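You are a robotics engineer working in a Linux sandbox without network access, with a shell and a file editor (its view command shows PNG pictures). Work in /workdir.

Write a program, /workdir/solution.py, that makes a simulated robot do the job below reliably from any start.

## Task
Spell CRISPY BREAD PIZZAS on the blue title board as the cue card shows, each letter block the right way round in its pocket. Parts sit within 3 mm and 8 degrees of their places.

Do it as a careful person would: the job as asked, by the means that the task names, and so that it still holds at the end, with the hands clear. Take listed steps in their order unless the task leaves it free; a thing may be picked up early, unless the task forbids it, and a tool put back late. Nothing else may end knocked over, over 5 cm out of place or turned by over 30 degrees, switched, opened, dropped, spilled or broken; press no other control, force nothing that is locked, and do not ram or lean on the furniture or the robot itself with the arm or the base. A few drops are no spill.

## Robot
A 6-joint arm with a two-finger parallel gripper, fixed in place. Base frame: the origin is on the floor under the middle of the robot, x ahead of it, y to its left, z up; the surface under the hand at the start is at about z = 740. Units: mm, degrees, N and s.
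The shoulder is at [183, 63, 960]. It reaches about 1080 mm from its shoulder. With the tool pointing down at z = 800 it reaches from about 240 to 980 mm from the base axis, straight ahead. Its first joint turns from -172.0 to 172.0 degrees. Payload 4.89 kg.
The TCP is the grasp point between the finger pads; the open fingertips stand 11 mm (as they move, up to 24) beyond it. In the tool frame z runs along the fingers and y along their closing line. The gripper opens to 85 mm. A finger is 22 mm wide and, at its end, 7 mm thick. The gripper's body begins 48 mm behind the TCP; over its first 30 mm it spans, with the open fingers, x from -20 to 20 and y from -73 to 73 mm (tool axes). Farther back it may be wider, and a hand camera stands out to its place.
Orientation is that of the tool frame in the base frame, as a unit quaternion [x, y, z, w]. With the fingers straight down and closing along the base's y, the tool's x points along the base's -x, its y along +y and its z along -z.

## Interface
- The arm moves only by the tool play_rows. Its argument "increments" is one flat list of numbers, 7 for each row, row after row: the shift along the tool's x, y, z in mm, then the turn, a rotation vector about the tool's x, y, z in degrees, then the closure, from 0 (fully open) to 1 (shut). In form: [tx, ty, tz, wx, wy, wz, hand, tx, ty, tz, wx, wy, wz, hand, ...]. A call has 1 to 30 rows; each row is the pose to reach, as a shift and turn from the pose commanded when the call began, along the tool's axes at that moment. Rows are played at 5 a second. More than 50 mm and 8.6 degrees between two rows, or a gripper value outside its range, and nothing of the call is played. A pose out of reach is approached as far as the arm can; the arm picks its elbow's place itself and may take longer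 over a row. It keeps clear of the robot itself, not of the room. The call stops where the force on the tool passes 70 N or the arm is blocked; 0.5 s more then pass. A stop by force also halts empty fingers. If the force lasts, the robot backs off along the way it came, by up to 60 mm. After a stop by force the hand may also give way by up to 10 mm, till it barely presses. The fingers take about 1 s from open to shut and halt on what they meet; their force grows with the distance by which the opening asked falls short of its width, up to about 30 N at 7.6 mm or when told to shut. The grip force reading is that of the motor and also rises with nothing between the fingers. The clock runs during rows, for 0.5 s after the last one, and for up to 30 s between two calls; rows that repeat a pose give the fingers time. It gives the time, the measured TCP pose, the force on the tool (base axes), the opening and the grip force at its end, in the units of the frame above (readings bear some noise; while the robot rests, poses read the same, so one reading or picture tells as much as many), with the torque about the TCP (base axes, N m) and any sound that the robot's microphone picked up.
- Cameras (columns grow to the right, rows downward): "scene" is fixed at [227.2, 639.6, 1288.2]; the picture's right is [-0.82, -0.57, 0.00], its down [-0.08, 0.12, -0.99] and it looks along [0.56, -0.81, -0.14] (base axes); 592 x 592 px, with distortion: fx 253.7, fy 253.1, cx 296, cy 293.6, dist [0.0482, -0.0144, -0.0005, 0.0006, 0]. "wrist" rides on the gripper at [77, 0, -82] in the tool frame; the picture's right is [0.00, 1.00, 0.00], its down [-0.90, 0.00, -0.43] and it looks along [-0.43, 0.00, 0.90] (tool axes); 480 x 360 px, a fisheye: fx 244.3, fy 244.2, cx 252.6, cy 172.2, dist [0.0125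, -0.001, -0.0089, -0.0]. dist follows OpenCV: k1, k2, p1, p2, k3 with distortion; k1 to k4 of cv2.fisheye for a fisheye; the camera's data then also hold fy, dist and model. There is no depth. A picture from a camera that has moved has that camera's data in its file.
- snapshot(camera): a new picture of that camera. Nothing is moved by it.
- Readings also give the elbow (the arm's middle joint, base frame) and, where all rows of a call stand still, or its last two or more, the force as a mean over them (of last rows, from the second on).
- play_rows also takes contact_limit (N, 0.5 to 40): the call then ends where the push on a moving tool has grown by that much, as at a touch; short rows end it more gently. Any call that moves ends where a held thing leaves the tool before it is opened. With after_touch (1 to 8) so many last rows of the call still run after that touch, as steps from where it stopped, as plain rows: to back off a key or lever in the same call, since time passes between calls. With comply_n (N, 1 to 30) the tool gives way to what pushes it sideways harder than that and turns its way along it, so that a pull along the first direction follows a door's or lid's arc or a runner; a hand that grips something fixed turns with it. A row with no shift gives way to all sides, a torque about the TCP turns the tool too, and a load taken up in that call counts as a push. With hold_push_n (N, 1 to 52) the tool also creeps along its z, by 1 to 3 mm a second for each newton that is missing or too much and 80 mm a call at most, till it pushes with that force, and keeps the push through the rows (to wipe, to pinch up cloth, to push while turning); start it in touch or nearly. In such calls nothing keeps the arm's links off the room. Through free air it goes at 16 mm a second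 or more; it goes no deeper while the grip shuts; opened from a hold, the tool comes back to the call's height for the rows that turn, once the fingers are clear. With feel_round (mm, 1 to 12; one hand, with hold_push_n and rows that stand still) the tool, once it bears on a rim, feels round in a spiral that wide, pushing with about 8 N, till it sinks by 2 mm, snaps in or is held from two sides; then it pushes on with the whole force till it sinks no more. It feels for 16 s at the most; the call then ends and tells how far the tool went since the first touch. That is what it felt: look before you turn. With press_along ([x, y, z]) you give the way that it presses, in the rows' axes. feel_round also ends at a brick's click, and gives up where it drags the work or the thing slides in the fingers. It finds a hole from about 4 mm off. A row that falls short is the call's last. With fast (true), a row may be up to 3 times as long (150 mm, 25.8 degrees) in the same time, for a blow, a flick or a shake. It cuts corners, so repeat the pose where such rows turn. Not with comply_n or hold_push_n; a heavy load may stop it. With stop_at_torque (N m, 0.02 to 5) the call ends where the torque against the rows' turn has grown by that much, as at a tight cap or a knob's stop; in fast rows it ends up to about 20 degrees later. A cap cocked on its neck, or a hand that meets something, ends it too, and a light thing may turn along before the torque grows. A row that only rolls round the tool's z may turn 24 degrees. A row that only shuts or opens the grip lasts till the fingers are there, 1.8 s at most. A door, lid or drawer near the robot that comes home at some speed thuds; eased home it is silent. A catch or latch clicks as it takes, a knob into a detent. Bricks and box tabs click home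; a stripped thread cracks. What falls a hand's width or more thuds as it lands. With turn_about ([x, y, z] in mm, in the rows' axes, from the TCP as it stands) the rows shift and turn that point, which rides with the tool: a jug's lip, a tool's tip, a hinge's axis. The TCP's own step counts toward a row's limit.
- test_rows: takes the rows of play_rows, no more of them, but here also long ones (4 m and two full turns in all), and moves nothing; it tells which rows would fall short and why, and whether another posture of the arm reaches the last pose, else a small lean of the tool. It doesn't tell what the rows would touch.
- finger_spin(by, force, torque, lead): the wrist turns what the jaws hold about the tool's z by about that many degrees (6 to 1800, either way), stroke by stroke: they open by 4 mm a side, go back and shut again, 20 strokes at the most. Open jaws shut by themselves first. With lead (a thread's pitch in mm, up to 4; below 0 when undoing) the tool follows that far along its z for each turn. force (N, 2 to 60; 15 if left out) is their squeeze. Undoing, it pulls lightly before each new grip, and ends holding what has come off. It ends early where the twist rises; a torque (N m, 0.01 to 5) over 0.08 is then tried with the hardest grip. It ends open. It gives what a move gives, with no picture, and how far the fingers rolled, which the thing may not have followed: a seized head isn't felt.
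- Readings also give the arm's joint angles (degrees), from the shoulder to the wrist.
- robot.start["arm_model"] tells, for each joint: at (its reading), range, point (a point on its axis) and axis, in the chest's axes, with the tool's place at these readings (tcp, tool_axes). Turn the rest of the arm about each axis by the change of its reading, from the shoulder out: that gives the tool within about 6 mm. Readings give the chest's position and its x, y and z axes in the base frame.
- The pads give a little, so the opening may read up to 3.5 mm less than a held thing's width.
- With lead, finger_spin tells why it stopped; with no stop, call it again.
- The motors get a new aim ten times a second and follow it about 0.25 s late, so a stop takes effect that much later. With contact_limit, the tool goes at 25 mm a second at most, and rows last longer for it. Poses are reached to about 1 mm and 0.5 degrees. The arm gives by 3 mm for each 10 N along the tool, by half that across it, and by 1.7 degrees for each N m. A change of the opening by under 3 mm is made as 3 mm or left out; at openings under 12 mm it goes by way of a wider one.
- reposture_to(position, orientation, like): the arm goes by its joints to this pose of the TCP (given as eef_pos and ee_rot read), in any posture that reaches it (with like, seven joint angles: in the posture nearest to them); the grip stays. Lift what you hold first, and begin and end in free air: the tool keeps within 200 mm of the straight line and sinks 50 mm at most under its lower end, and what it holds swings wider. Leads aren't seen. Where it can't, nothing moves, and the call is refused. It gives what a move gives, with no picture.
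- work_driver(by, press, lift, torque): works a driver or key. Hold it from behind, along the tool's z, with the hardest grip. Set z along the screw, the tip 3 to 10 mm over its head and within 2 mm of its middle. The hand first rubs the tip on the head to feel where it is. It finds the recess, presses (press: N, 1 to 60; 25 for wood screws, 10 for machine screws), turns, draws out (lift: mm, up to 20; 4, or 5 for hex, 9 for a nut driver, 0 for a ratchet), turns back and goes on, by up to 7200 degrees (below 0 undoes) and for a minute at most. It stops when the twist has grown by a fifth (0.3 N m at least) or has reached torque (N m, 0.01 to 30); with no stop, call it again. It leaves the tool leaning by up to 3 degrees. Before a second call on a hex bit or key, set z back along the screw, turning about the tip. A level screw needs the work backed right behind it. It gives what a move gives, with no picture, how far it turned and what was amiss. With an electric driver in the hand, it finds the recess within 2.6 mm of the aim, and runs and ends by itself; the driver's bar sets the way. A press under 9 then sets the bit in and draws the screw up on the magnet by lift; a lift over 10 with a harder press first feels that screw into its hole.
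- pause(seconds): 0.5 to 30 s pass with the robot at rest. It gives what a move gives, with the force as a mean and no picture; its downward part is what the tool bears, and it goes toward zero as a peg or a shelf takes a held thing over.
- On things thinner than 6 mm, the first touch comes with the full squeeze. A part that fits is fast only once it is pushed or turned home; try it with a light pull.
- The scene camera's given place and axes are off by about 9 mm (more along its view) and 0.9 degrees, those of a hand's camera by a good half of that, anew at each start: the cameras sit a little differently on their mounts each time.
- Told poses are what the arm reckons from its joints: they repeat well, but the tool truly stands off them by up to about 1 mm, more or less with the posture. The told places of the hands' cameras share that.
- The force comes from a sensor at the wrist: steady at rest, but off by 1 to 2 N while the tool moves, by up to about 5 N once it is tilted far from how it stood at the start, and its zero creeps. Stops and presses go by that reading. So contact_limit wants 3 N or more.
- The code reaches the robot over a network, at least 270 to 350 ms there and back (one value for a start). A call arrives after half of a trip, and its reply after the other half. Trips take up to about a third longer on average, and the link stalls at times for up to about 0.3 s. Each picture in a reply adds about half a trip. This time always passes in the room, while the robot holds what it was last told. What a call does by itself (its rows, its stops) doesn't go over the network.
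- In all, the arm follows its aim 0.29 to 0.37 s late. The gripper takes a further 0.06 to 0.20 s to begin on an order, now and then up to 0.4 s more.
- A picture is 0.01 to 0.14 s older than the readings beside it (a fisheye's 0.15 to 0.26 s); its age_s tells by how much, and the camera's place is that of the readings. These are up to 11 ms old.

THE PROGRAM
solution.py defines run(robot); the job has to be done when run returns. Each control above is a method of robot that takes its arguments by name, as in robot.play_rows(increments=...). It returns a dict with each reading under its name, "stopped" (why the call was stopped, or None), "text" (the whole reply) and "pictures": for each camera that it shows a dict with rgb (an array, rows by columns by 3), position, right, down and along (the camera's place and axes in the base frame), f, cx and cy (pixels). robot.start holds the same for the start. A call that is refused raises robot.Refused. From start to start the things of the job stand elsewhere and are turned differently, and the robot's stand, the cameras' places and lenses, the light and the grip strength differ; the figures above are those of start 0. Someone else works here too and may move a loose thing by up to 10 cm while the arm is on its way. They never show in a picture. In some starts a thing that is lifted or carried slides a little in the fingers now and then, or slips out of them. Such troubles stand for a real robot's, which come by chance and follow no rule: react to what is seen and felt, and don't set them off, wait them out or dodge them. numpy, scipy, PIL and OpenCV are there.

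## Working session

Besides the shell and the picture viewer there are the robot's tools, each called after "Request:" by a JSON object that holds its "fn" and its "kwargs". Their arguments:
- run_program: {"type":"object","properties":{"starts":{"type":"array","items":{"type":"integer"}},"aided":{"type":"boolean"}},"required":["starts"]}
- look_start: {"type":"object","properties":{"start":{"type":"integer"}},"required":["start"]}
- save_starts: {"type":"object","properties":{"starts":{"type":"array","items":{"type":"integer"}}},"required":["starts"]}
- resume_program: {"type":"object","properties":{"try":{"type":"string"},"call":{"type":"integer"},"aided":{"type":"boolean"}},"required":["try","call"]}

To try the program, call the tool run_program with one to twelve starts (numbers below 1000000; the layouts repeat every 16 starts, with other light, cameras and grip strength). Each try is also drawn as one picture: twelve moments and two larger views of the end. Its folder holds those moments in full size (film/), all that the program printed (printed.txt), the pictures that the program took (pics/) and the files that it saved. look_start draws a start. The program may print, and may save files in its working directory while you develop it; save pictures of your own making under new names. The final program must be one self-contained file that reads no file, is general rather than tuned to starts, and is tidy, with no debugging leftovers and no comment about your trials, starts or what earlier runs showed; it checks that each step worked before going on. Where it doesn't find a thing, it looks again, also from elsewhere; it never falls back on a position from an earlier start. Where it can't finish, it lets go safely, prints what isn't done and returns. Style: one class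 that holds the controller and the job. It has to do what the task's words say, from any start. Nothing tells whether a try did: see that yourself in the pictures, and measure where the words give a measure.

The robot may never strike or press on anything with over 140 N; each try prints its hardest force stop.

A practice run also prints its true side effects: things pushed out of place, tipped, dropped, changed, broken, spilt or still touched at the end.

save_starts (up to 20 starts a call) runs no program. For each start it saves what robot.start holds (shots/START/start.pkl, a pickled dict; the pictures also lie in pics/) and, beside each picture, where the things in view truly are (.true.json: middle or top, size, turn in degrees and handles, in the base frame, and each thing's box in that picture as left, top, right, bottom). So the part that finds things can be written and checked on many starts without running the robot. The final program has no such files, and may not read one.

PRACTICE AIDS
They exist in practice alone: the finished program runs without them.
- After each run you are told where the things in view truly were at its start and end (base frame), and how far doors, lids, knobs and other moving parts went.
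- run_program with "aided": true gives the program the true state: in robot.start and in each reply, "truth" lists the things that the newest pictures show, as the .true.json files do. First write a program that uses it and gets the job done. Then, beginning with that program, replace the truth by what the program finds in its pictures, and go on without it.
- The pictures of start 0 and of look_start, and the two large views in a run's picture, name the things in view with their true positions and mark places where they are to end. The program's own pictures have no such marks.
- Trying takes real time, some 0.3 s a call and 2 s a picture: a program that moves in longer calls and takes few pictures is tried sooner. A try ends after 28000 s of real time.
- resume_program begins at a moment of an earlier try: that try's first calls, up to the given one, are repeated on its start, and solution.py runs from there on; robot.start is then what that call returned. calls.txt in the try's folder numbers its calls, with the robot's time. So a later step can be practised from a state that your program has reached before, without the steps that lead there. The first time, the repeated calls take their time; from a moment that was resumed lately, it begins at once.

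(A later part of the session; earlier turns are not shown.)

View /workdir/m.png

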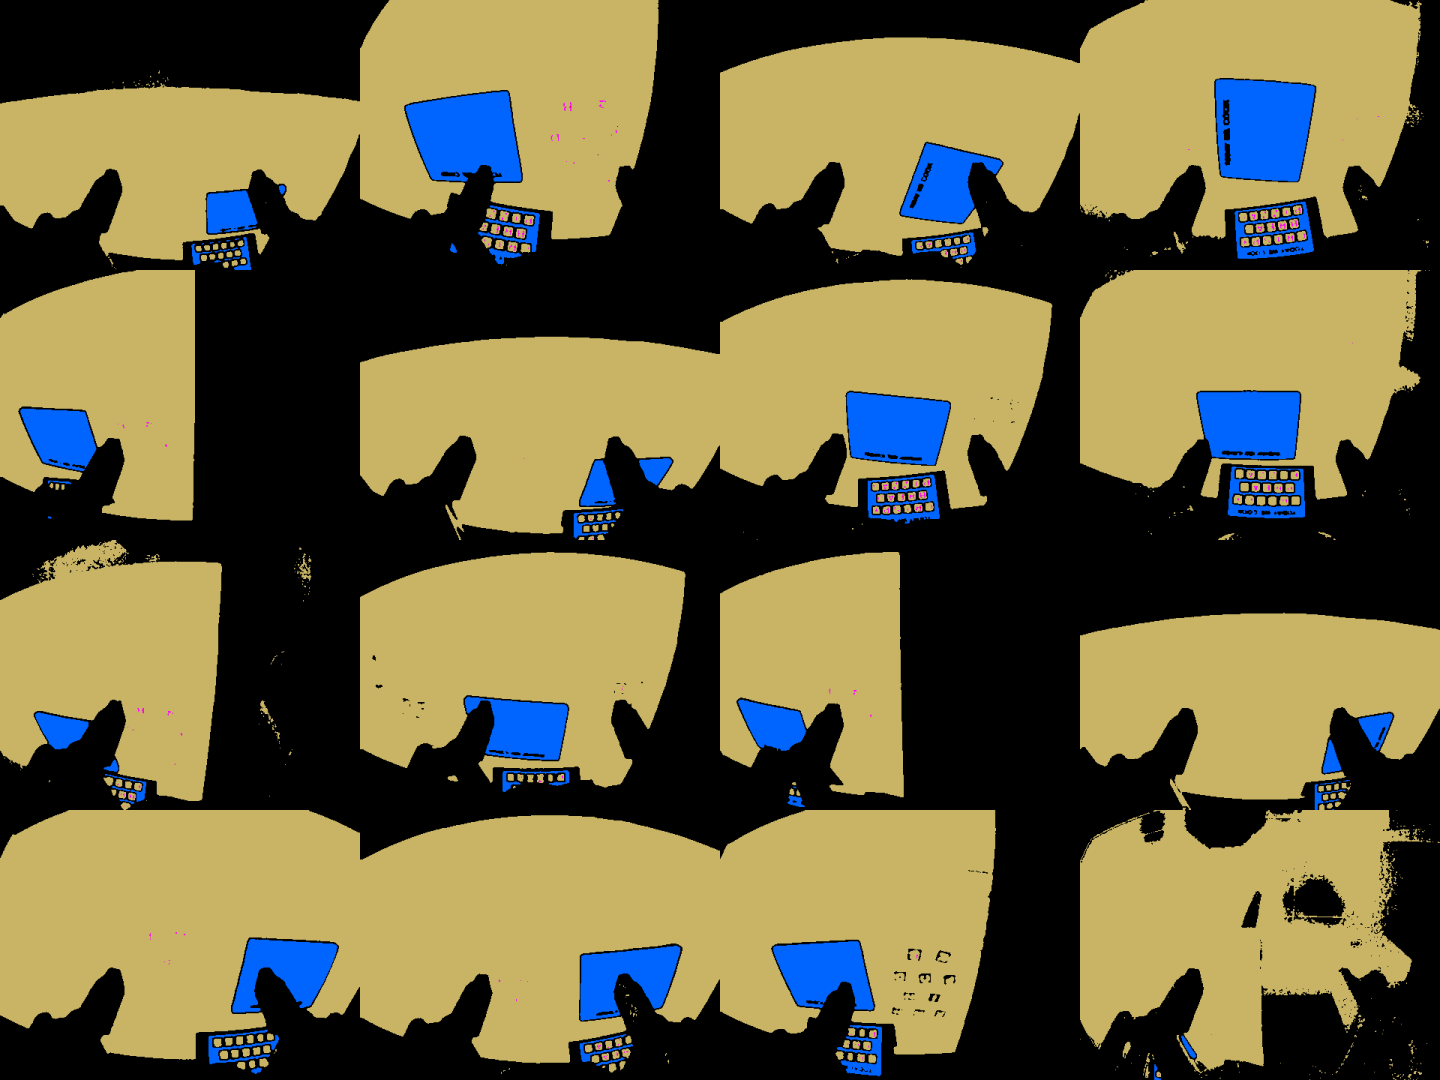

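```bash
cd /workdir && ls && cat src/a_head.py
```

```text
ba.py
ba2.py
cal_004_start1.pkl
cal_004_start12.pkl
cal_004_start3.pkl
cal_004_start7.pkl
card.py
geo.py
glyphs.pkl
learn.py
m.png
m2.png
m_scene.png
m_wrist.png
mont.py
patches.pkl
pics
poly.pkl
runs
shots
solution.py
src
start0
t1.py
t_common.py
trace.py
trace2.py
trace3.py
"""Spell CRISPY BREAD PIZZAS on the title board with the letter blocks.

The wrist camera is calibrated on the board. Each block is then read, gripped across its
letter's height, measured in the fingers above its pocket and lowered in under a force guard.
Blocks that lie out of reach, askew or on the wrong face are first set down on a free spot.

Poses are 4 x 4 matrices; units are mm, degrees and N. Board and block frames have x along
the reading direction, y toward the top of the letters and z out of the lettered face.
"""

from itertools import product
from types import SimpleNamespace

import cv2
import numpy as np
from scipy.optimize import least_squares
from scipy.spatial.transform import Rotation

# The title and its board, whose frame lies in the middle of the top face.
WORDS = ("CRISPY", "BREAD", "PIZZAS")
ROW_Y = (40.0, -16.0, -72.0)
POCKET_PITCH, POCKET_HALF, POCKET_DEPTH = 38.0, 16.1, 6.0
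POCKETS = [(letter, (i - (len(word) - 1) / 2) * POCKET_PITCH, y)
           for word, y in zip(WORDS, ROW_Y) for i, letter in enumerate(word)]
BOARD_HALF = np.array([128.0, 105.0, 11.0])
HEADING_HALF, HEADING_Y = (88.0, 7.0), 81.0
TABLE_Z, TRAY_FLOOR = 740.0, 4.0

# The cue card leans back on its stand; its frame lies in the middle of its blue panel.
CARD_HALF = np.array([155.0, 118.0, 4.0])
CARD_PANEL_HALF = np.array([113.0, 77.5])
CARD_LEAN, CARD_PANEL_Z = 30.0, 83.0

# The blocks, with the outlines of their letters in tenths of a millimetre about the middle.
BLOCK_HALF = np.array([15.0, 15.0, 9.0])
GLYPHS = {
    "A": "-96,-99 -24,99 24,99 96,-99 59,-99 39,-48 -39,-48 -59,-99; -32,-19 32,-19 0,72",
    "B": "-84,-99 -84,99 19,99 45,94 63,85 75,70 79,50 73,26 50,5 77,-11 89,-28 91,-50 80,-77 "
         "60,-91 30,-99; -46,-10 18,-10 43,-20 52,-42 43,-63 22,-71 -46,-71; "
         "-46,72 10,72 32,64 41,45 32,25 12,18 -46,18",
    "C": "-28,95 -59,79 -81,49 -90,0 -83,-44 -67,-72 -35,-93 3,-100 43,-94 73,-76 91,-48 59,-35 "
         "45,-57 24,-69 -1,-71 -23,-64 -39,-49 -52,-6 -48,31 -33,57 -7,69 13,70 31,66 45,57 "
         "57,38 89,49 72,77 44,94 12,100",
    "D": "-84,99 -84,-99 0,-99 32,-93 58,-79 79,-54 91,-22 92,8 82,50 53,83 23,95 -15,99; "
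         "-46,71 -7,71 18,66 35,54 48,36 54,4 49,-26 36,-51 16,-66 -5,-70 -46,-70",
    "E": "-77,99 77,99 77,71 -39,71 -39,15 68,15 68,-13 -39,-13 -39,-71 84,-71 84,-99 -77,-99",
    "I": "-19,99 19,99 19,-99 -19,-99",
    "K": "-85,99 -47,99 -47,5 48,99 90,99 6,15 97,-99 55,-99 -19,-7 -47,-29 -47,-99 -85,-99",
    "O": "0,100 38,94 71,71 88,39 94,0 88,-39 71,-71 38,-94 0,-100 -38,-94 -71,-71 -88,-39 "
         "-94,0 -88,39 -71,71 -38,94; 0,71 27,65 47,45 56,0 47,-45 27,-65 0,-71 -27,-65 "
         "-47,-45 -56,0 -47,45 -27,65",
    "P": "-77,99 20,99 42,96 62,87 77,72 85,48 84,23 74,-1 57,-17 41,-24 20,-27 -38,-27 -38,-99 "
         "-77,-99; -39,71 12,71 33,64 44,52 47,34 42,17 30,6 12,1 -39,1",
    "R": "-86,99 25,99 58,90 77,75 86,55 85,25 74,4 42,-15 97,-99 54,-99 5,-23 -46,-23 -46,-99 "
         "-86,-99; -46,71 15,71 37,64 47,50 47,28 34,12 18,7 -46,7",
    "S": "-46,92 -64,79 -74,62 -76,38 -69,19 -58,7 -39,-3 13,-16 31,-23 42,-33 44,-49 33,-66 "
         "11,-72 -14,-71 -33,-64 -49,-42 -84,-48 -70,-78 -45,-93 -20,-99 22,-99 58,-87 72,-74 "
         "81,-54 82,-34 74,-14 50,5 28,13 -12,22 -34,33 -40,51 -32,66 -13,73 8,74 29,66 43,47 "
         "76,54 66,78 50,90 25,99 -14,100",
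    "T": "-84,99 84,99 84,71 19,71 19,-99 -19,-99 -19,71 -84,71",
    "Y": "-90,99 -51,99 0,12 51,99 90,99 19,-18 19,-99 -19,-99 -19,-18",
    "Z": "-68,99 72,99 72,71 -39,-71 79,-71 79,-99 -79,-99 -79,-71 34,71 -68,71",
}
TWO_WAY_LETTERS = "ISZ"

# The arm: first axis, shoulder height, usable stretch of both links, wrist offsets, roll range.
ARM_AXIS, SHOULDER_Z, MAX_STRETCH = np.array([60.0, 0.0, 0.0]), 960.0, 806.0
WRIST_SIDE, WRIST_LINK, WRIST_TO_TCP, MAX_ROLL = 133.0, 100.0, 242.0, 166.0

# The hand: openings, how far the fingertips pass the TCP at an opening, and spheres round
# its body, its camera and the box opposite the camera as (x, y, z, radius).
WIDE, AROUND, SNUG, SQUEEZE = 85.2, 44.0, 37.0, 12.0
TIP_AT_GAP = ((0.0, 30.0, 44.0, 85.0), (24.0, 23.5, 21.9, 11.0))
HAND_SPHERES = [(0, 0, -100, 42), (0, 0, -140, 42), (0, 0, -190, 45), (0, 0, -242, 60),
                (84, 0, -96, 26), (50, 0, -115, 18), (-55, 0, -112, 28)]

HOVER = 22.0        # height of a carried block's underside over the board
TOUCH = 4.0         # force that ends a guarded move
UP = np.array([0.0, 0.0, 1.0])
UNKNOWN, BLUE, WARM = 0, 1, 2       # colour classes; wood, trays and blocks are warm
POLAR_RADII, POLAR_STEPS = np.linspace(0.15, 2.1, 14), 72


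def pose(shift=(0, 0, 0), turn=(0, 0, 0)):
    """A pose from a position and a rotation vector."""
    out = np.eye(4)
    out[:3, :3] = Rotation.from_rotvec(np.asarray(turn, float), degrees=True).as_matrix()
    out[:3, 3] = shift
    return out


def frame(origin, x, z):
    """A pose whose z axis is z and whose x axis is as near to x as it can be."""
    z = unit(z)
    x = unit(x - np.dot(x, z) * z)
    out = np.eye(4)
    out[:3] = np.column_stack([x, np.cross(z, x), z, origin])
    return out


def between(a, b):
    """Shift and rotation vector that lead from pose a to pose b, in a's axes."""
    step = np.linalg.inv(a) @ b
    return np.r_[step[:3, 3], Rotation.from_matrix(step[:3, :3]).as_rotvec(degrees=True)]


def apply(where, points):
    return np.asarray(points, float) @ where[:3, :3].T + where[:3, 3]


def raised(where, height):
    return pose(UP * height) @ where


def pointing_down(point, yaw):
    """A tool pose whose camera looks in the direction yaw."""
    return pose(point, UP * yaw) @ np.diag([-1.0, 1.0, -1.0, 1.0])


def unit(v):
    v = np.asarray(v, float)
    return v / np.maximum(np.linalg.norm(v, axis=-1, keepdims=True), 1e-9)


def heading(v):
    return np.degrees(np.arctan2(v[1], v[0]))


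def tilt(v):
    """Angle of a unit vector from straight up."""
    return np.degrees(np.arccos(np.clip(v[2], -1, 1)))


def apart(a, b):
    """Level distance between two points."""
    return float(np.hypot(a[0] - b[0], a[1] - b[1]))


def grid(xs, ys, z=0.0):
    x, y = np.meshgrid(xs, ys)
    return np.stack([x, y, np.full(x.shape, float(z))], -1)


def corners(where, half=BLOCK_HALF):
    return apply(where, np.array(list(product((-1, 1), repeat=3))) * half)


def box_distance(points, where, half):
    """Signed distance from points to a box."""
    over = np.abs((points - where[:3, 3]) @ where[:3, :3]) - half
    return np.linalg.norm(np.maximum(over, 0), axis=-1) + np.minimum(over.max(-1), 0)


def likeness(a, b):
    """Normalised correlation of two patches."""
    return float(unit((a - a.mean()).ravel()) @ unit((b - b.mean()).ravel()))


def lookup(image, px, smooth=cv2.INTER_LINEAR):
    """Values of an image at pixel positions of any shape; zero outside it."""
    flat = np.nan_to_num(px, nan=-9).astype(np.float32).reshape(-1, px.shape[-2], 2)
    return cv2.remap(image, flat, None, smooth).reshape(px.shape[:-1] + image.shape[2:])


def polar_print(ink, cell):
    """A letter's middle, size, and spectrum round that middle, from a square patch of ink."""
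    m = cv2.moments(ink)
    if m["m00"] < 4:
        return None
    middle = np.array([m["m10"], m["m01"]]) / m["m00"]
    size = np.sqrt((m["mu20"] + m["mu02"]) / m["m00"])
    angle = np.linspace(0, 2 * np.pi, POLAR_STEPS, endpoint=False)
    rings = middle + size * POLAR_RADII[:, None, None] * np.c_[np.cos(angle), np.sin(angle)]
    values = lookup(cv2.GaussianBlur(ink, (0, 0), 0.1 * size), rings)
    values = (values - np.average(values.mean(1), weights=POLAR_RADII)) * POLAR_RADII[:, None] ** 0.5
    return SimpleNamespace(middle=(middle - (len(ink) - 1) / 2) * cell, size=size * cell,
                           spectrum=np.fft.rfft(values / max(np.linalg.norm(values), 1e-9)))


def edge_table(rows):
    """Edge points: place, direction of the bright side, direction of the edge, colour channel,
    and kind."""
    point, bright, along, channel, kind = map(np.array, zip(*rows))
    return SimpleNamespace(point=point, bright=bright, along=along, channel=channel, kind=kind)


def rectangle_edges(middle, half, spacing, sign, channel, kind):
    """Edge points round a level rectangle that is darker (sign 1) or brighter (-1) inside."""
    for axis, side in product((0, 1), (-1, 1)):
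        out, along = np.eye(3)[axis] * side, np.eye(3)[1 - axis]
        span = half[1 - axis] - 4.0
        for s in np.linspace(-span, span, int(2 * span / spacing) + 1):
            yield middle + out * half[axis] + along * s, out * sign, along, channel, kind


def board_edges():
    rows = list(rectangle_edges(np.zeros(3), BOARD_HALF - 0.3, 5.0, 1, 0, "border"))
    for _, x, y in POCKETS:
        rows += rectangle_edges(np.array([x, y, -0.8]), (POCKET_HALF,) * 2, 6.0, 1, 1, "rim")
    return edge_table(rows)


def block_edges():
    """The edges of a block's lettered face and of its underside; both are slightly rounded."""
    top = UP * (BLOCK_HALF[2] - 0.5)
    return (list(rectangle_edges(top, BLOCK_HALF, 2.5, -1, 0, "face"))
            + list(rectangle_edges(-top, BLOCK_HALF, 2.5, -1, 0, "foot")))


def glyph_model(outline):
    """Ink patch, polar print and edge points of a lettered block."""
    loops = [np.array([p.split(",") for p in loop.split()], float) / 10
             for loop in outline.split(";")]
    fine = np.zeros((384, 384), np.float32)
    cv2.fillPoly(fine, [np.round((loop * 8 + 191.5) * 16).astype(np.int32) for loop in loops],
                 1.0, shift=4)
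    rows = block_edges()
    for loop in loops:
        for a, b in zip(loop, np.roll(loop, -1, 0)):
            along, count = unit(b - a), max(1, int(np.linalg.norm(b - a) / 1.6))
            out = np.array([along[1], -along[0]])
            col, row = np.round(((a + b) / 2 + 0.6 * out) * 8 + 191.5).astype(int)
            out *= -1 if fine[row, col] else 1
            rows += [(np.r_[a + (b - a) * (i + 0.5) / count, BLOCK_HALF[2] + 0.2],
                      np.r_[out, 0], np.r_[along, 0], 1, "ink") for i in range(count)]
    ink = cv2.resize(fine, (96, 96), interpolation=cv2.INTER_AREA)
    return SimpleNamespace(face=cv2.GaussianBlur(ink, (0, 0), 1.2)[22:74, 22:74],
                           print=polar_print(ink, 0.5), edges=edge_table(rows))


class Speller:
    """Drives the arm, reads the wrist camera and lays the title."""

    def __init__(self, robot):
        self.robot = robot
        self.reading = robot.start
        self.aim = self.tool()          # the pose last commanded
        self.gap = WIDE                 # the opening last commanded
        self.mount = np.eye(4)          # the true wrist camera in the frame of the told one
        self.top = TABLE_Z + 2 * BOARD_HALF[2]      # height of the board's face
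        self.board = None
        self.card = None
        self.blocks = []                # blocks lying about or seated: letter and pose
        self.held = None                # the block in the fingers, posed in the tool frame
        self.chart = None               # the latest picture of the whole table
        self.lost = None                # the block that last left the fingers unplanned
        self.glyphs = {letter: glyph_model(outline) for letter, outline in GLYPHS.items()}
        self.board_edges = board_edges()

    @property
    def table(self):
        return self.top - 2 * BOARD_HALF[2]

    def tool(self):
        """The measured tool pose."""
        out = pose(self.reading["eef_pos"])
        out[:3, :3] = Rotation.from_quat(self.reading["ee_rot"]).as_matrix()
        return out
```

```bash
cd /workdir && cat src/b_vision.py; cat t_common.py t1.py
```

```text
    # ----------------------------------------------------------------------- pictures

    def look(self):
        """Take a wrist picture and sort its pixels by colour."""
        shot = self.robot.snapshot(camera="wrist")["pictures"]["wrist"]
        rgb = np.asarray(shot["rgb"], np.float32)
        red, green, blue = cv2.split(cv2.GaussianBlur(rgb, (0, 0), 0.6))
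        tint = (blue - red) / (blue + red + 60)
        colour = np.select([tint > 0.2, tint < -0.05], [BLUE, WARM], UNKNOWN).astype(np.uint8)
        told = frame(shot["position"], shot["right"], shot["along"])
        return SimpleNamespace(
            rgb=rgb, tint=tint, colour=colour, redness=(red - green) / (red + green + 40),
            told=told, camera=told @ self.mount, tool=self.tool(), dist=np.asarray(shot["dist"]),
            focal=np.array([shot["f"], shot["fy"]]), centre=np.array([shot["cx"], shot["cy"]]))

    @staticmethod
    def project(view, points, camera=None):
        """Pixels at which points of the base frame appear."""
        camera = view.camera if camera is None else camera
        local = (points - camera[:3, 3]) @ camera[:3, :3]
        angle = np.arctan2(np.hypot(local[..., 0], local[..., 1]), local[..., 2])[..., None]
        limited = np.minimum(angle, 1.3)
        bent = angle * np.polyval(np.r_[view.dist[::-1], 1], limited ** 2)
        return view.centre + view.focal * bent * unit(local[..., :2])

    @staticmethod
    def cast(view, px, origin, normal=UP):
        """Points in which the rays of pixels meet a plane; rays that miss it end far away."""
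        flat = (np.asarray(px, float) - view.centre) / view.focal
        angle = bent = np.linalg.norm(flat, axis=-1, keepdims=True)
        for _ in range(5):
            angle = bent / np.polyval(np.r_[view.dist[::-1], 1], angle ** 2)
        rays = np.concatenate([unit(flat) * np.sin(angle), np.cos(angle)], -1) @ view.camera[:3, :3].T
        eye = view.camera[:3, 3]
        length = np.dot(origin - eye, normal) / (rays @ normal + 1e-12)
        return eye + rays * np.where(length > 0, length, 1e5)[..., None]

    def sample(self, view, image, points, smooth=cv2.INTER_LINEAR):
        return lookup(image, self.project(view, points), smooth)

    def find_edges(self, view, where, edges, reach, colour):
        """Seek each edge point of a posed model within reach of where it should appear."""
        points = apply(where, edges.point)
        px = self.project(view, points)
        along = unit(self.project(view, points + edges.along @ where[:3, :3].T) - px)
        across = np.c_[along[:, 1], -along[:, 0]]
        scale = ((self.project(view, points + edges.bright @ where[:3, :3].T) - px) * across).sum(1)
        across *= np.sign(scale)[:, None]
        step = np.maximum(reach * np.abs(scale), 2.0)[:, None] / 12
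        line = px[:, None] + across[:, None] * (step * np.arange(-13, 14))[..., None]
        rows = np.arange(len(px))
        profile = sum(lookup(view.rgb, line + along[:, None] * s, cv2.INTER_CUBIC)
                      for s in (-1, 0, 1))[rows, :, edges.channel]
        rise = cv2.GaussianBlur(np.gradient(profile, axis=1), (5, 1), 1.0) / step
        peak = rise[:, 1:-1].argmax(1) + 1
        before, best, after = (rise[rows, peak + k] for k in (-1, 0, 1))
        offset = peak - 13 + 0.5 * (before - after) / np.minimum(before - 2 * best + after, -1e-6)
        found = px + across * step * np.clip(offset, -13, 13)[:, None]

        eye = apply(np.linalg.inv(where), view.camera[:3, 3]) - edges.point
        slope = (eye * edges.bright).sum(1) / np.maximum(eye[:, 2], 1e-3)
        dark, bright = lookup(colour, found[:, None] + across[:, None] * [[-2.5], [2.5]],
                              cv2.INTER_NEAREST).T
        visible = np.select(
            [edges.kind == "rim", edges.kind == "border", edges.kind == "foot"],
            [(dark == BLUE) & (bright == BLUE) & (slope < 0.6),
             (dark == BLUE) & (bright == WARM) & (slope < -0.05),
             slope < -0.2], True)
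        visible &= ((line > 1) & (line < np.array(colour.shape[::-1]) - 2)).all((1, 2))
        good = visible & (best >= np.maximum(before, after)) & (best > 0.025 * profile.mean(1))
        return SimpleNamespace(point=edges.point[good], kind=edges.kind[good], px=found[good],
                               across=across[good], scale=np.abs(scale[good]),
                               sought=edges.kind[visible])

    def misfit(self, view, where, seen, camera=None):
        """Distances in pixels between found edges and those of the posed model."""
        return ((seen.px - self.project(view, apply(where, seen.point), camera)) * seen.across).sum(1)

    def fit(self, view, where, edges, reaches, sigma, prior=None, colour=None):
        """Pose a model by its edges; sigma is how far it may stray from prior in its own axes.

        Returns the pose and the edges found, with those that fit marked."""
        prior = where if prior is None else prior
        colour = view.colour if colour is None else colour
        x = np.r_[between(prior, where), 0.0]
        for reach in reaches:
            seen = self.find_edges(view, prior @ pose(x[:3], x[3:6]), edges, reach, colour)
            swell = (seen.kind == "ink") * seen.scale
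            slack = max(0.35, 0.3 * reach * np.median(np.r_[seen.scale, 1.0]) - 0.3)
            weight = np.ones(len(seen.px))

            def errors(x):
                return self.misfit(view, prior @ pose(x[:3], x[3:6]), seen) - x[6] * swell

            for _ in range(4):
                error = errors(x)
                weight = 1 / (1 + (error / slack) ** 2) / (2 * slack) ** 2
                slopes = np.column_stack([(errors(x + d) - error) / 0.01 for d in np.eye(7) * 0.01])
                stiffness = np.r_[sigma, 0.2] ** -2.0
                x -= np.linalg.solve(slopes.T * weight @ slopes + np.diag(stiffness),
                                     slopes.T @ (weight * error) + stiffness * x)
        seen.fits = np.abs(errors(x)) < 0.8
        return prior @ pose(x[:3], x[3:6]), seen

    # ---------------------------------------------------------------- board and card

    def unhidden_colours(self, view, blocks):
        """The colour classes of a picture with the given blocks and the held one blanked out."""
        colour = view.colour.copy()
        for where in blocks + ([view.tool @ self.held.pose] if self.held else []):
            px = self.project(view, corners(where, BLOCK_HALF + 1.0))
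            cv2.fillConvexPoly(colour, cv2.convexHull(px.round().astype(np.int32)), UNKNOWN)
        return colour

    def fit_board(self, view, guess, reaches, sigma):
        """The board's pose near a guess and the edges that show it, or None."""
        colour = self.unhidden_colours(view, [b.pose for b in self.blocks if self.on_board(b)])
        where, seen = self.fit(view, guess, self.board_edges, reaches, sigma, colour=colour)
        if seen.fits.sum() < max(30, 0.5 * len(seen.sought)):
            return None
        for axis, side in product((0, 1), (-1, 1)):
            for margin, wrong in ((-7.0, WARM), (28.0, BLUE)):
                strip = np.zeros((30, 3))
                strip[:, axis] = side * (BOARD_HALF[axis] + margin)
                strip[:, 1 - axis] = np.linspace(-0.9, 0.9, 30) * BOARD_HALF[1 - axis]
                strip[:, 2] = -2 * BOARD_HALF[2] * (margin > 0)
                near = self.sample(view, colour, apply(where, strip), cv2.INTER_NEAREST)
                hidden = margin > 0 and self.beyond_board(view, where, apply(where, strip))
                if ((near == wrong) & ~np.asarray(hidden)).sum() > max(6, 0.5 * (near != UNKNOWN).sum()):
                    return None
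        return where, seen

    def beyond_board(self, view, where, points):
        """Which points on the table the board hides from the camera."""
        crossing = self.cast(view, self.project(view, points), where[:3, 3])
        return box_distance(crossing, where, BOARD_HALF + 6) < 0

    def search_board(self, view):
        """Find the board anywhere in a picture by its outline and heading."""
        cell, side = 5.0, np.arange(-40, 41) * 5.0
        below = view.camera[:3, 3]
        plane = grid(below[0] + np.arange(-700, 701, cell), below[1] + np.arange(-700, 701, cell), self.top)
        colour = self.sample(view, self.unhidden_colours(view, []), plane, cv2.INTER_NEAREST)
        outline = np.float32(colour == BLUE) - 0.5 * np.float32(colour == WARM)
        red = self.sample(view, view.rgb[..., 0].copy(), plane)
        if not (colour == BLUE).any():
            return None
        white = np.float32((red > 1.6 * np.median(red[colour == BLUE])) & (colour != WARM))
        guesses = []
        for yaw in range(-180, 180, 4):
            x, y, _ = np.moveaxis(apply(pose(turn=-UP * yaw), grid(side, side)), -1, 0)
            over = np.maximum(np.abs(x) - BOARD_HALF[0], np.abs(y) - BOARD_HALF[1])
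            shape = np.float32(over < 0) - 1.5 * np.float32((over > 5) & (over < 30))
            words = np.float32((np.abs(x) < HEADING_HALF[0]) & (np.abs(y - HEADING_Y) < HEADING_HALF[1]))
            score = (cv2.matchTemplate(outline, shape, cv2.TM_CCORR)
                     + 2 * cv2.matchTemplate(white, words, cv2.TM_CCORR))
            _, best, _, (col, row) = cv2.minMaxLoc(score)
            guesses.append((best, yaw, plane[row + 40, col + 40]))
        _, yaw, middle = max(guesses, key=lambda guess: guess[0])
        fits = [self.fit_board(view, pose(middle, UP * (yaw + flip)), (14, 9, 5, 3, 2), (30, 30, 10, 1, 1, 6))
                for flip in (0, 180)]
        return max(filter(None, fits), key=lambda fit: fit[1].fits.sum(), default=None)

    def track_board(self, view):
        """Update the board's pose from a picture, taking along the blocks that sit in it."""
        fit = self.fit_board(view, self.board, (3, 2, 1.5), (2, 2, 0.7, 0.15, 0.15, 1))
        if fit is None:
            fit = self.search_board(view)
            if fit is None:
                return False
        where = fit[0]
        level = pose([*where[:2, 3], self.top], UP * heading(where[:3, 0]))
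        if np.abs(between(self.board, level)).max() > 3:
            for block in filter(self.on_board, self.blocks[:]):
                block.pose = level @ np.linalg.inv(self.board) @ block.pose
        self.board = level
        return True

    def fit_card(self, view):
        """Update the cue card's pose from the outline of its blue panel."""
        def card(x):
            return (pose([x[0], x[1], self.table + CARD_PANEL_Z], UP * (x[2] - 90))
                    @ pose(turn=(90 - CARD_LEAN, 0, 0)))

        def errors(x, px):
            where = card(x)
            flat = apply(np.linalg.inv(where), self.cast(view, px, where[:3, 3], where[:3, 2]))
            return np.minimum((np.abs(flat[:, :2]) - CARD_PANEL_HALF).max(1), 500)

        blue = np.uint8(view.colour == BLUE)
        blue[cv2.erode(view.rgb.max(2), np.ones((7, 7))) < 0.25 * np.median(view.rgb.max(2))] = 2
        contours = cv2.findContours(np.uint8(blue == 1), cv2.RETR_EXTERNAL, cv2.CHAIN_APPROX_NONE)[0]
        clear = cv2.dilate(blue, np.ones((3, 3))) < 2
        for contour in sorted(contours, key=len, reverse=True)[:3]:
            px = contour[:, 0]
            if len(px) < 150 or self.board_distance(self.cast(view, px.mean(0), self.board[:3, 3])) < 0:
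                continue
            hull = cv2.convexHull(contour)
            px = np.array([p for p in px if clear[p[1], p[0]]
                           and cv2.pointPolygonTest(hull, p.astype(float), True) < 3], float)
            if len(px) < 100:
                continue
            middle = self.cast(view, px.mean(0), UP * (self.table + CARD_PANEL_Z))
            toward = heading(middle - view.camera[:3, 3])
            best = min((least_squares(errors, [*middle[:2], toward + turn], args=(px,), loss="soft_l1")
                        for turn in (-35, 0, 35)), key=lambda result: result.cost)
            if np.median(np.abs(best.fun)) < 4:
                self.card = card(best.x)
                return True
        return False

    def board_distance(self, point):
        """Level distance of a point from the board; negative over it."""
        return box_distance(point, self.board, np.r_[BOARD_HALF[:2], 1e4])

    def on_board(self, block):
        return self.board is not None and self.board_distance(block.pose[:3, 3]) < 12

    def seat(self, index):
        """The pose of a block that sits in a pocket."""
        _, x, y = POCKETS[index]
        return self.board @ pose([x, y, BLOCK_HALF[2] - POCKET_DEPTH])

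    def sits_in(self, block, index):
        error = between(self.seat(index), block.pose)
        return (block.letter == POCKETS[index][0] and np.hypot(*error[:2]) < 2.6
                and abs(error[2]) < 2.6 and np.abs(error[3:]).max() < 6)

    def open_pockets(self):
        return [i for i in range(len(POCKETS)) if not any(self.sits_in(b, i) for b in self.blocks)]

    def loose_blocks(self):
        return [b for b in self.blocks if not any(self.sits_in(b, i) for i in range(len(POCKETS)))]

    # ------------------------------------------------------------------------- blocks

    def red_marks(self, view, threshold=0.3):
        """The red blobs of a picture that are not on the cue card: mask, pixel and rough place."""
        count, labels, stats, middles = cv2.connectedComponentsWithStats(np.uint8(view.redness > threshold))
        marks = []
        for i in range(1, count):
            place = self.cast(view, middles[i], UP * self.top)
            scale = view.focal[0] / np.linalg.norm(place - view.camera[:3, 3])
            if not 12 < stats[i, cv2.CC_STAT_AREA] / scale ** 2 < 700 or scale < 0.3:
                continue
            if self.card is not None:
                hit = self.cast(view, middles[i], self.card[:3, 3], self.card[:3, 2])
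                if box_distance(hit, self.card, CARD_HALF - (20, 25, 0)) < 0:
                    continue
            marks.append(SimpleNamespace(mask=labels == i, px=middles[i], place=place, scale=scale))
        return marks

    def read_mark(self, view, mark, normals):
        """The block whose letter a red blob is, if its face looks along one of the normals."""
        near = cv2.dilate(np.uint8(mark.mask), np.ones((5, 5))) > 0
        strength = view.rgb[..., 0] - view.rgb[..., 1]
        ink = np.float32(np.clip(2 * strength / np.percentile(strength[mark.mask], 85) - 0.5, 0, 1) * near)
        eye, side = view.camera[:3, 3], (np.arange(72) - 35.5) * 0.7
        guesses = []
        for normal in normals:
            if np.dot(unit(eye - mark.place), normal) < 0.35:
                continue
            plane = frame(mark.place, np.cross(normal, (0.3, 0.2, 1.0)), normal)
            seen = polar_print(self.sample(view, ink, apply(plane, grid(side, side))), 0.7)
            for letter, glyph in self.glyphs.items() if seen else ():
                match = np.fft.irfft((seen.spectrum * glyph.print.spectrum.conj()).sum(0))
                middle = eye + (apply(plane, [*seen.middle, 0]) - eye) * glyph.print.size / seen.size
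                if self.table - 15 < middle[2] < self.top + 60:
                    face = frame(middle, plane[:3, 0], normal) @ pose(turn=UP * match.argmax() * 360 / POLAR_STEPS)
                    guesses.append((match.max(), letter, face @ pose([*-glyph.print.middle, -BLOCK_HALF[2]])))
        guesses.sort(key=lambda guess: -guess[0])
        found = [self.fit_block(view, letter, where) for match, letter, where in guesses[:4]
                 if match > max(0.6, guesses[0][0] - 0.06)]
        return max(filter(None, found), key=lambda block: block.match, default=None)

    def fit_block(self, view, letter, where):
        """Refine a block's pose, or give None if the picture shows no such block there."""
        glyph = self.glyphs[letter]
        where, seen = self.fit(view, where, glyph.edges, (2.5, 1.8, 1.5), (20, 20, 20, 8, 8, 20))
        side = (np.arange(52) - 25.5) * 0.5
        face = self.sample(view, view.rgb, apply(where, grid(side, side, BLOCK_HALF[2])))
        if letter in TWO_WAY_LETTERS:
            # These letters barely show which end is up; the wood's dark streak runs below the middle.
            margins = face[:, np.r_[0:6, 46:52]].mean(1)
            yellow = margins[:, 0] / (margins[:, 2] + 1)
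            if yellow[29:37].mean() > yellow[15:23].mean():
                where, face = where @ pose(turn=UP * 180), face[::-1, ::-1]
        match = -likeness(face[..., 1] / (face[..., 0] + 1), glyph.face)
        outline = (seen.fits & (seen.kind != "ink")).sum()
        if match < 0.88 or outline < 10 or not self.table - 8 < corners(where)[:, 2].min() < self.top + 40:
            return None
        return SimpleNamespace(letter=letter, pose=where, match=match)

    def settle(self, view, block):
        """Refit a block that lies flat at the height of the table, a tray, a pocket or the board."""
        middle = block.pose[:3, 3]
        floors = np.array([self.top - POCKET_DEPTH, self.top] if self.board_distance(middle) < 0
                          else [self.table, self.table + TRAY_FLOOR])
        height = floors[np.abs(floors + BLOCK_HALF[2] - middle[2]).argmin()] + BLOCK_HALF[2]
        distance = np.linalg.norm(middle - view.camera[:3, 3])
        if tilt(block.pose[:3, 2]) < distance / 26 and abs(height - middle[2]) < distance / 45:
            place = self.cast(view, self.project(view, middle), UP * height)
            block.pose = self.fit(view, frame(place, block.pose[:3, 0], UP), self.glyphs[block.letter].edges,
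                                  (1.5,), (9, 9, 0.1, 0.05, 0.05, 9))[0]

    def note_blocks(self, view, near=None, any_face=False):
        """Read the blocks in a picture, or those near a point, into the list of known blocks.

        Returns the blocks read."""
        tipped = [pose(turn=UP * yaw)[:3, :3] @ pose(turn=(0, angle, 0))[:3, 2]
                  for angle, step in ((30, 45), (60, 30), (90, 20)) for yaw in range(0, 360, step)]
        marks, read = self.red_marks(view), []
        for mark in marks:
            if mark.scale < 0.85 or (near is not None and apart(mark.place, near) > 95):
                continue
            block = self.read_mark(view, mark, [UP])
            if block is None and any_face:
                block = self.read_mark(view, mark, tipped)
            if block is not None:
                self.settle(view, block)
                read.append(block)
        self.blocks = read + [
            old for old in self.blocks if not self.is_gone(view, old)
            and all(np.linalg.norm(old.pose[:3, 3] - new.pose[:3, 3]) > 15 for new in read)]
        return read

    def is_gone(self, view, block):
        """Whether a picture clearly shows no letter where a known block should show one."""
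        eye, side = view.camera[:3, 3] - block.pose[:3, 3], np.linspace(-13, 13, 14)
        if block.letter is None or np.linalg.norm(eye) > 300 or np.dot(unit(eye), block.pose[:3, 2]) < 0.6:
            return False
        px = self.project(view, apply(block.pose, grid(side, side, BLOCK_HALF[2])))
        clear = lookup(view.colour, px, cv2.INTER_NEAREST) != UNKNOWN
        return clear.mean() > 0.9 and lookup(view.redness, px).max() < 0.26

    def measure_held(self, view):
        """Update the pose of the held block in the tool frame; False if it cannot be read."""
        expected = view.tool @ self.held.pose
        px = self.project(view, apply(expected, UP * BLOCK_HALF[2]))
        marks = [m for m in self.red_marks(view) if np.linalg.norm(m.px - px) < 45]
        normals = [(expected @ pose(turn=(angle, 0, 0) if abs(self.held.pose[1, 0]) > 0.7 else (0, angle, 0)))[:3, 2]
                   for angle in (0, -15, 15, -30, 30)]
        for mark in sorted(marks, key=lambda m: np.linalg.norm(m.px - px)):
            mark.place = self.cast(view, mark.px, apply(expected, UP * BLOCK_HALF[2]), expected[:3, 2])
            block = self.read_mark(view, mark, normals)
            if block is None or np.linalg.norm(block.pose[:3, 3] - expected[:3, 3]) > 22:
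                continue
            self.held.letter, self.held.pose = block.letter, np.linalg.inv(view.tool) @ block.pose
            return True
        return False

import pickle, glob, json, time, sys, types, numpy as np, cv2
np.set_printoptions(precision=2,suppress=True,linewidth=170)
def load_src(parts='ab'):
    src=''.join(open(f).read() for f in sorted(glob.glob('src/[%s]_*.py'%parts)))
    open('/tmp/core_t.py','w').write(src)
    m=types.ModuleType('core'); exec(compile(src,'/tmp/core_t.py','exec'),m.__dict__); return m
class Fake:
    def __init__(s,start): s.start=start
    def snapshot(s,camera): return s.snap
def view_of(sp,l):
    sp.robot.snap=l['snap']; sp.reading=l['move']; return sp.look()
def mount_of(M,run):
    m,b,G=pickle.load(open(f'cal_{run}.pkl','rb')); return M.pose(m[:3],m[3:6]),M.pose([b[0],b[1],762],[0,0,b[2]])
from t_common import *
M=load_src(); ims=[]
for i in range(16):
    st=pickle.load(open(f'shots/{i}/start.pkl','rb')); sp=M.Speller(Fake(st)); v=view_of(sp,dict(snap=st,move=st))
    t=time.time(); r=sp.search_board(v); b=json.load(open(f'shots/{i}/pics/000_scene.true.json'))['things'][0]
    print(i,None if r is None else (r[0][:3,3]-[*b['centre'][:2],762],round(M.heading(r[0][:3,0])-b['yaw'],1),r[1].fits.sum(),len(r[1].sought)),round(time.time()-t,2))
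    im=np.array([[0,0,0],[255,100,0],[100,180,200]],np.uint8)[v.colour]; im[v.redness>.3]=(0,0,255); im[(v.redness>.22)&(v.redness<=.3)]=(255,0,255); ims.append(cv2.resize(im,(360,270),interpolation=cv2.INTER_AREA))
cv2.imwrite('m.png',np.vstack([np.hstack(ims[i*4:i*4+4]) for i in range(4)]))
```

```bash
cd /workdir && cat solution.py; ls runs runs/005_start1 runs/004_start1 shots/0 shots/0/pics
```

```text
import numpy as np, pickle, time
from scipy.spatial.transform import Rotation as Rot

def down(yaw):
    return Rot.from_euler('z', yaw, degrees=True).as_matrix() @ np.diag([-1., 1., -1.])

class Ex:
    def __init__(s, robot):
        s.r = robot; s.last = robot.start; s.log = []; s.hand = 0.0
        s.p, s.R = s.pose()
    def pose(s):
        return np.array(s.last['eef_pos'], float), Rot.from_quat(s.last['ee_rot']).as_matrix()
    def go(s, p, R, step=40, hold=1, **kw):
        p0, R0 = s.p, s.R
        p = np.array(p, float)
        d = R0.T @ (p - p0); w = np.degrees(Rot.from_matrix(R0.T @ R).as_rotvec())
        n = int(max(1, np.ceil(np.linalg.norm(d) / step), np.ceil(np.linalg.norm(w) / 8)))
        rows = []
        for i in range(1, n + 1):
            rows += list(d * i / n) + list(w * i / n) + [s.hand]
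        rows += rows[-7:] * hold
        s.last = s.r.play_rows(increments=[float(x) for x in rows], **kw)
        s.p, s.R = p, R
        p1, R1 = s.pose()
        LOG('go', np.round(p, 1), 'err', np.round(p1 - p, 2), np.round(np.degrees(Rot.from_matrix(R.T @ R1).as_rotvec()), 2), s.last['stopped'], s.last['time_s'], s.last['ft_force'], s.last['finger_gap'], s.last['grip_force'])
        if s.last['stopped']: LOG(s.last['text'][:400].replace('\n', ' | ')); s.p = p1
    def snap(s, tag):
        r = s.r.snapshot(camera='wrist')
        s.log.append(dict(tag=tag, move={k: v for k, v in s.last.items() if k != 'pictures'}, snap=r))
        return r


def LOG(*a): print(*a, file=open('log.txt', 'a'))
def run(robot):
    e = Ex(robot)
    T = robot.start['truth']
    b = [t for t in T if 'board' in t['name']][0]; a = np.radians(b['yaw'] - 0.33); c = np.array(b['centre'][:2]) + [0.05, -0.16]
    def on(u, v): return c + [u * np.cos(a) - v * np.sin(a), u * np.sin(a) + v * np.cos(a)]
    h = on(0, 80)
    for gap, step in ((30, 1.), (44, 1.), (30, 2.5)):
        e.hand = 1 - gap / 85.2
        e.go([*h, 795], down(4), hold=4)
        e.go([*h, 770], down(4), step=step, hold=0, contact_limit=4)
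        e.go(e.p, e.R); e.go(e.p + [0, 0, 1], e.R); e.go(e.p + [0, 0, 1], e.R); e.go(e.p + [0, 0, 1], e.R)
        e.go([*h, 800], down(4))
    for name, u in (('d', 76), ('b', -76)):
        t = [t for t in T if t['name'] == 'letter %s block' % name][0]
        x = t['centre'][:2]; e.hand = 1 - 44 / 85.2
        R = down(t['yaw'] + 180)
        e.go([*x, 815], R); e.snap('pre')
        e.go([*x, 776], R, step=5, contact_limit=5)
        e.hand = 1 - 18 / 85.2
        e.go(e.p, R, hold=0); e.snap('held0')
        e.go([*x, 816], R, step=15); e.snap('held1')
        R = down(np.degrees(a) + 180); q = on(u, -16)
        e.go([*q, 816], R, step=25); e.snap('hover')
        e.go([*q, 798], R, step=5, contact_limit=4)
        e.go([*q, 778], R, step=1, contact_limit=4); e.snap('seat')
        e.hand = 1 - 38 / 85.2
        e.go(e.p, R, hold=0)
        e.go([*q, 816], R, step=15); e.snap('post')
    LOG([t for t in e.last['truth'] if t['name'][7] in 'db'])
    pickle.dump(dict(start=robot.start, log=e.log), open('log.pkl', 'wb'))
runs:
002_start1
003_start4
004_start1
004_start12
004_start3
004_start7
005_start1

runs/004_start1:
calls.txt
film
film.png
log.pkl
pics
printed.txt
solution.py

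runs/005_start1:
calls.txt
film
film.png
log.pkl
log.txt
pics
printed.txt
solution.py

shots/0:
pics
start.pkl

shots/0/pics:
000_scene.json
000_scene.png
000_scene.true.json
000_wrist.json
000_wrist.png
000_wrist.true.json
```

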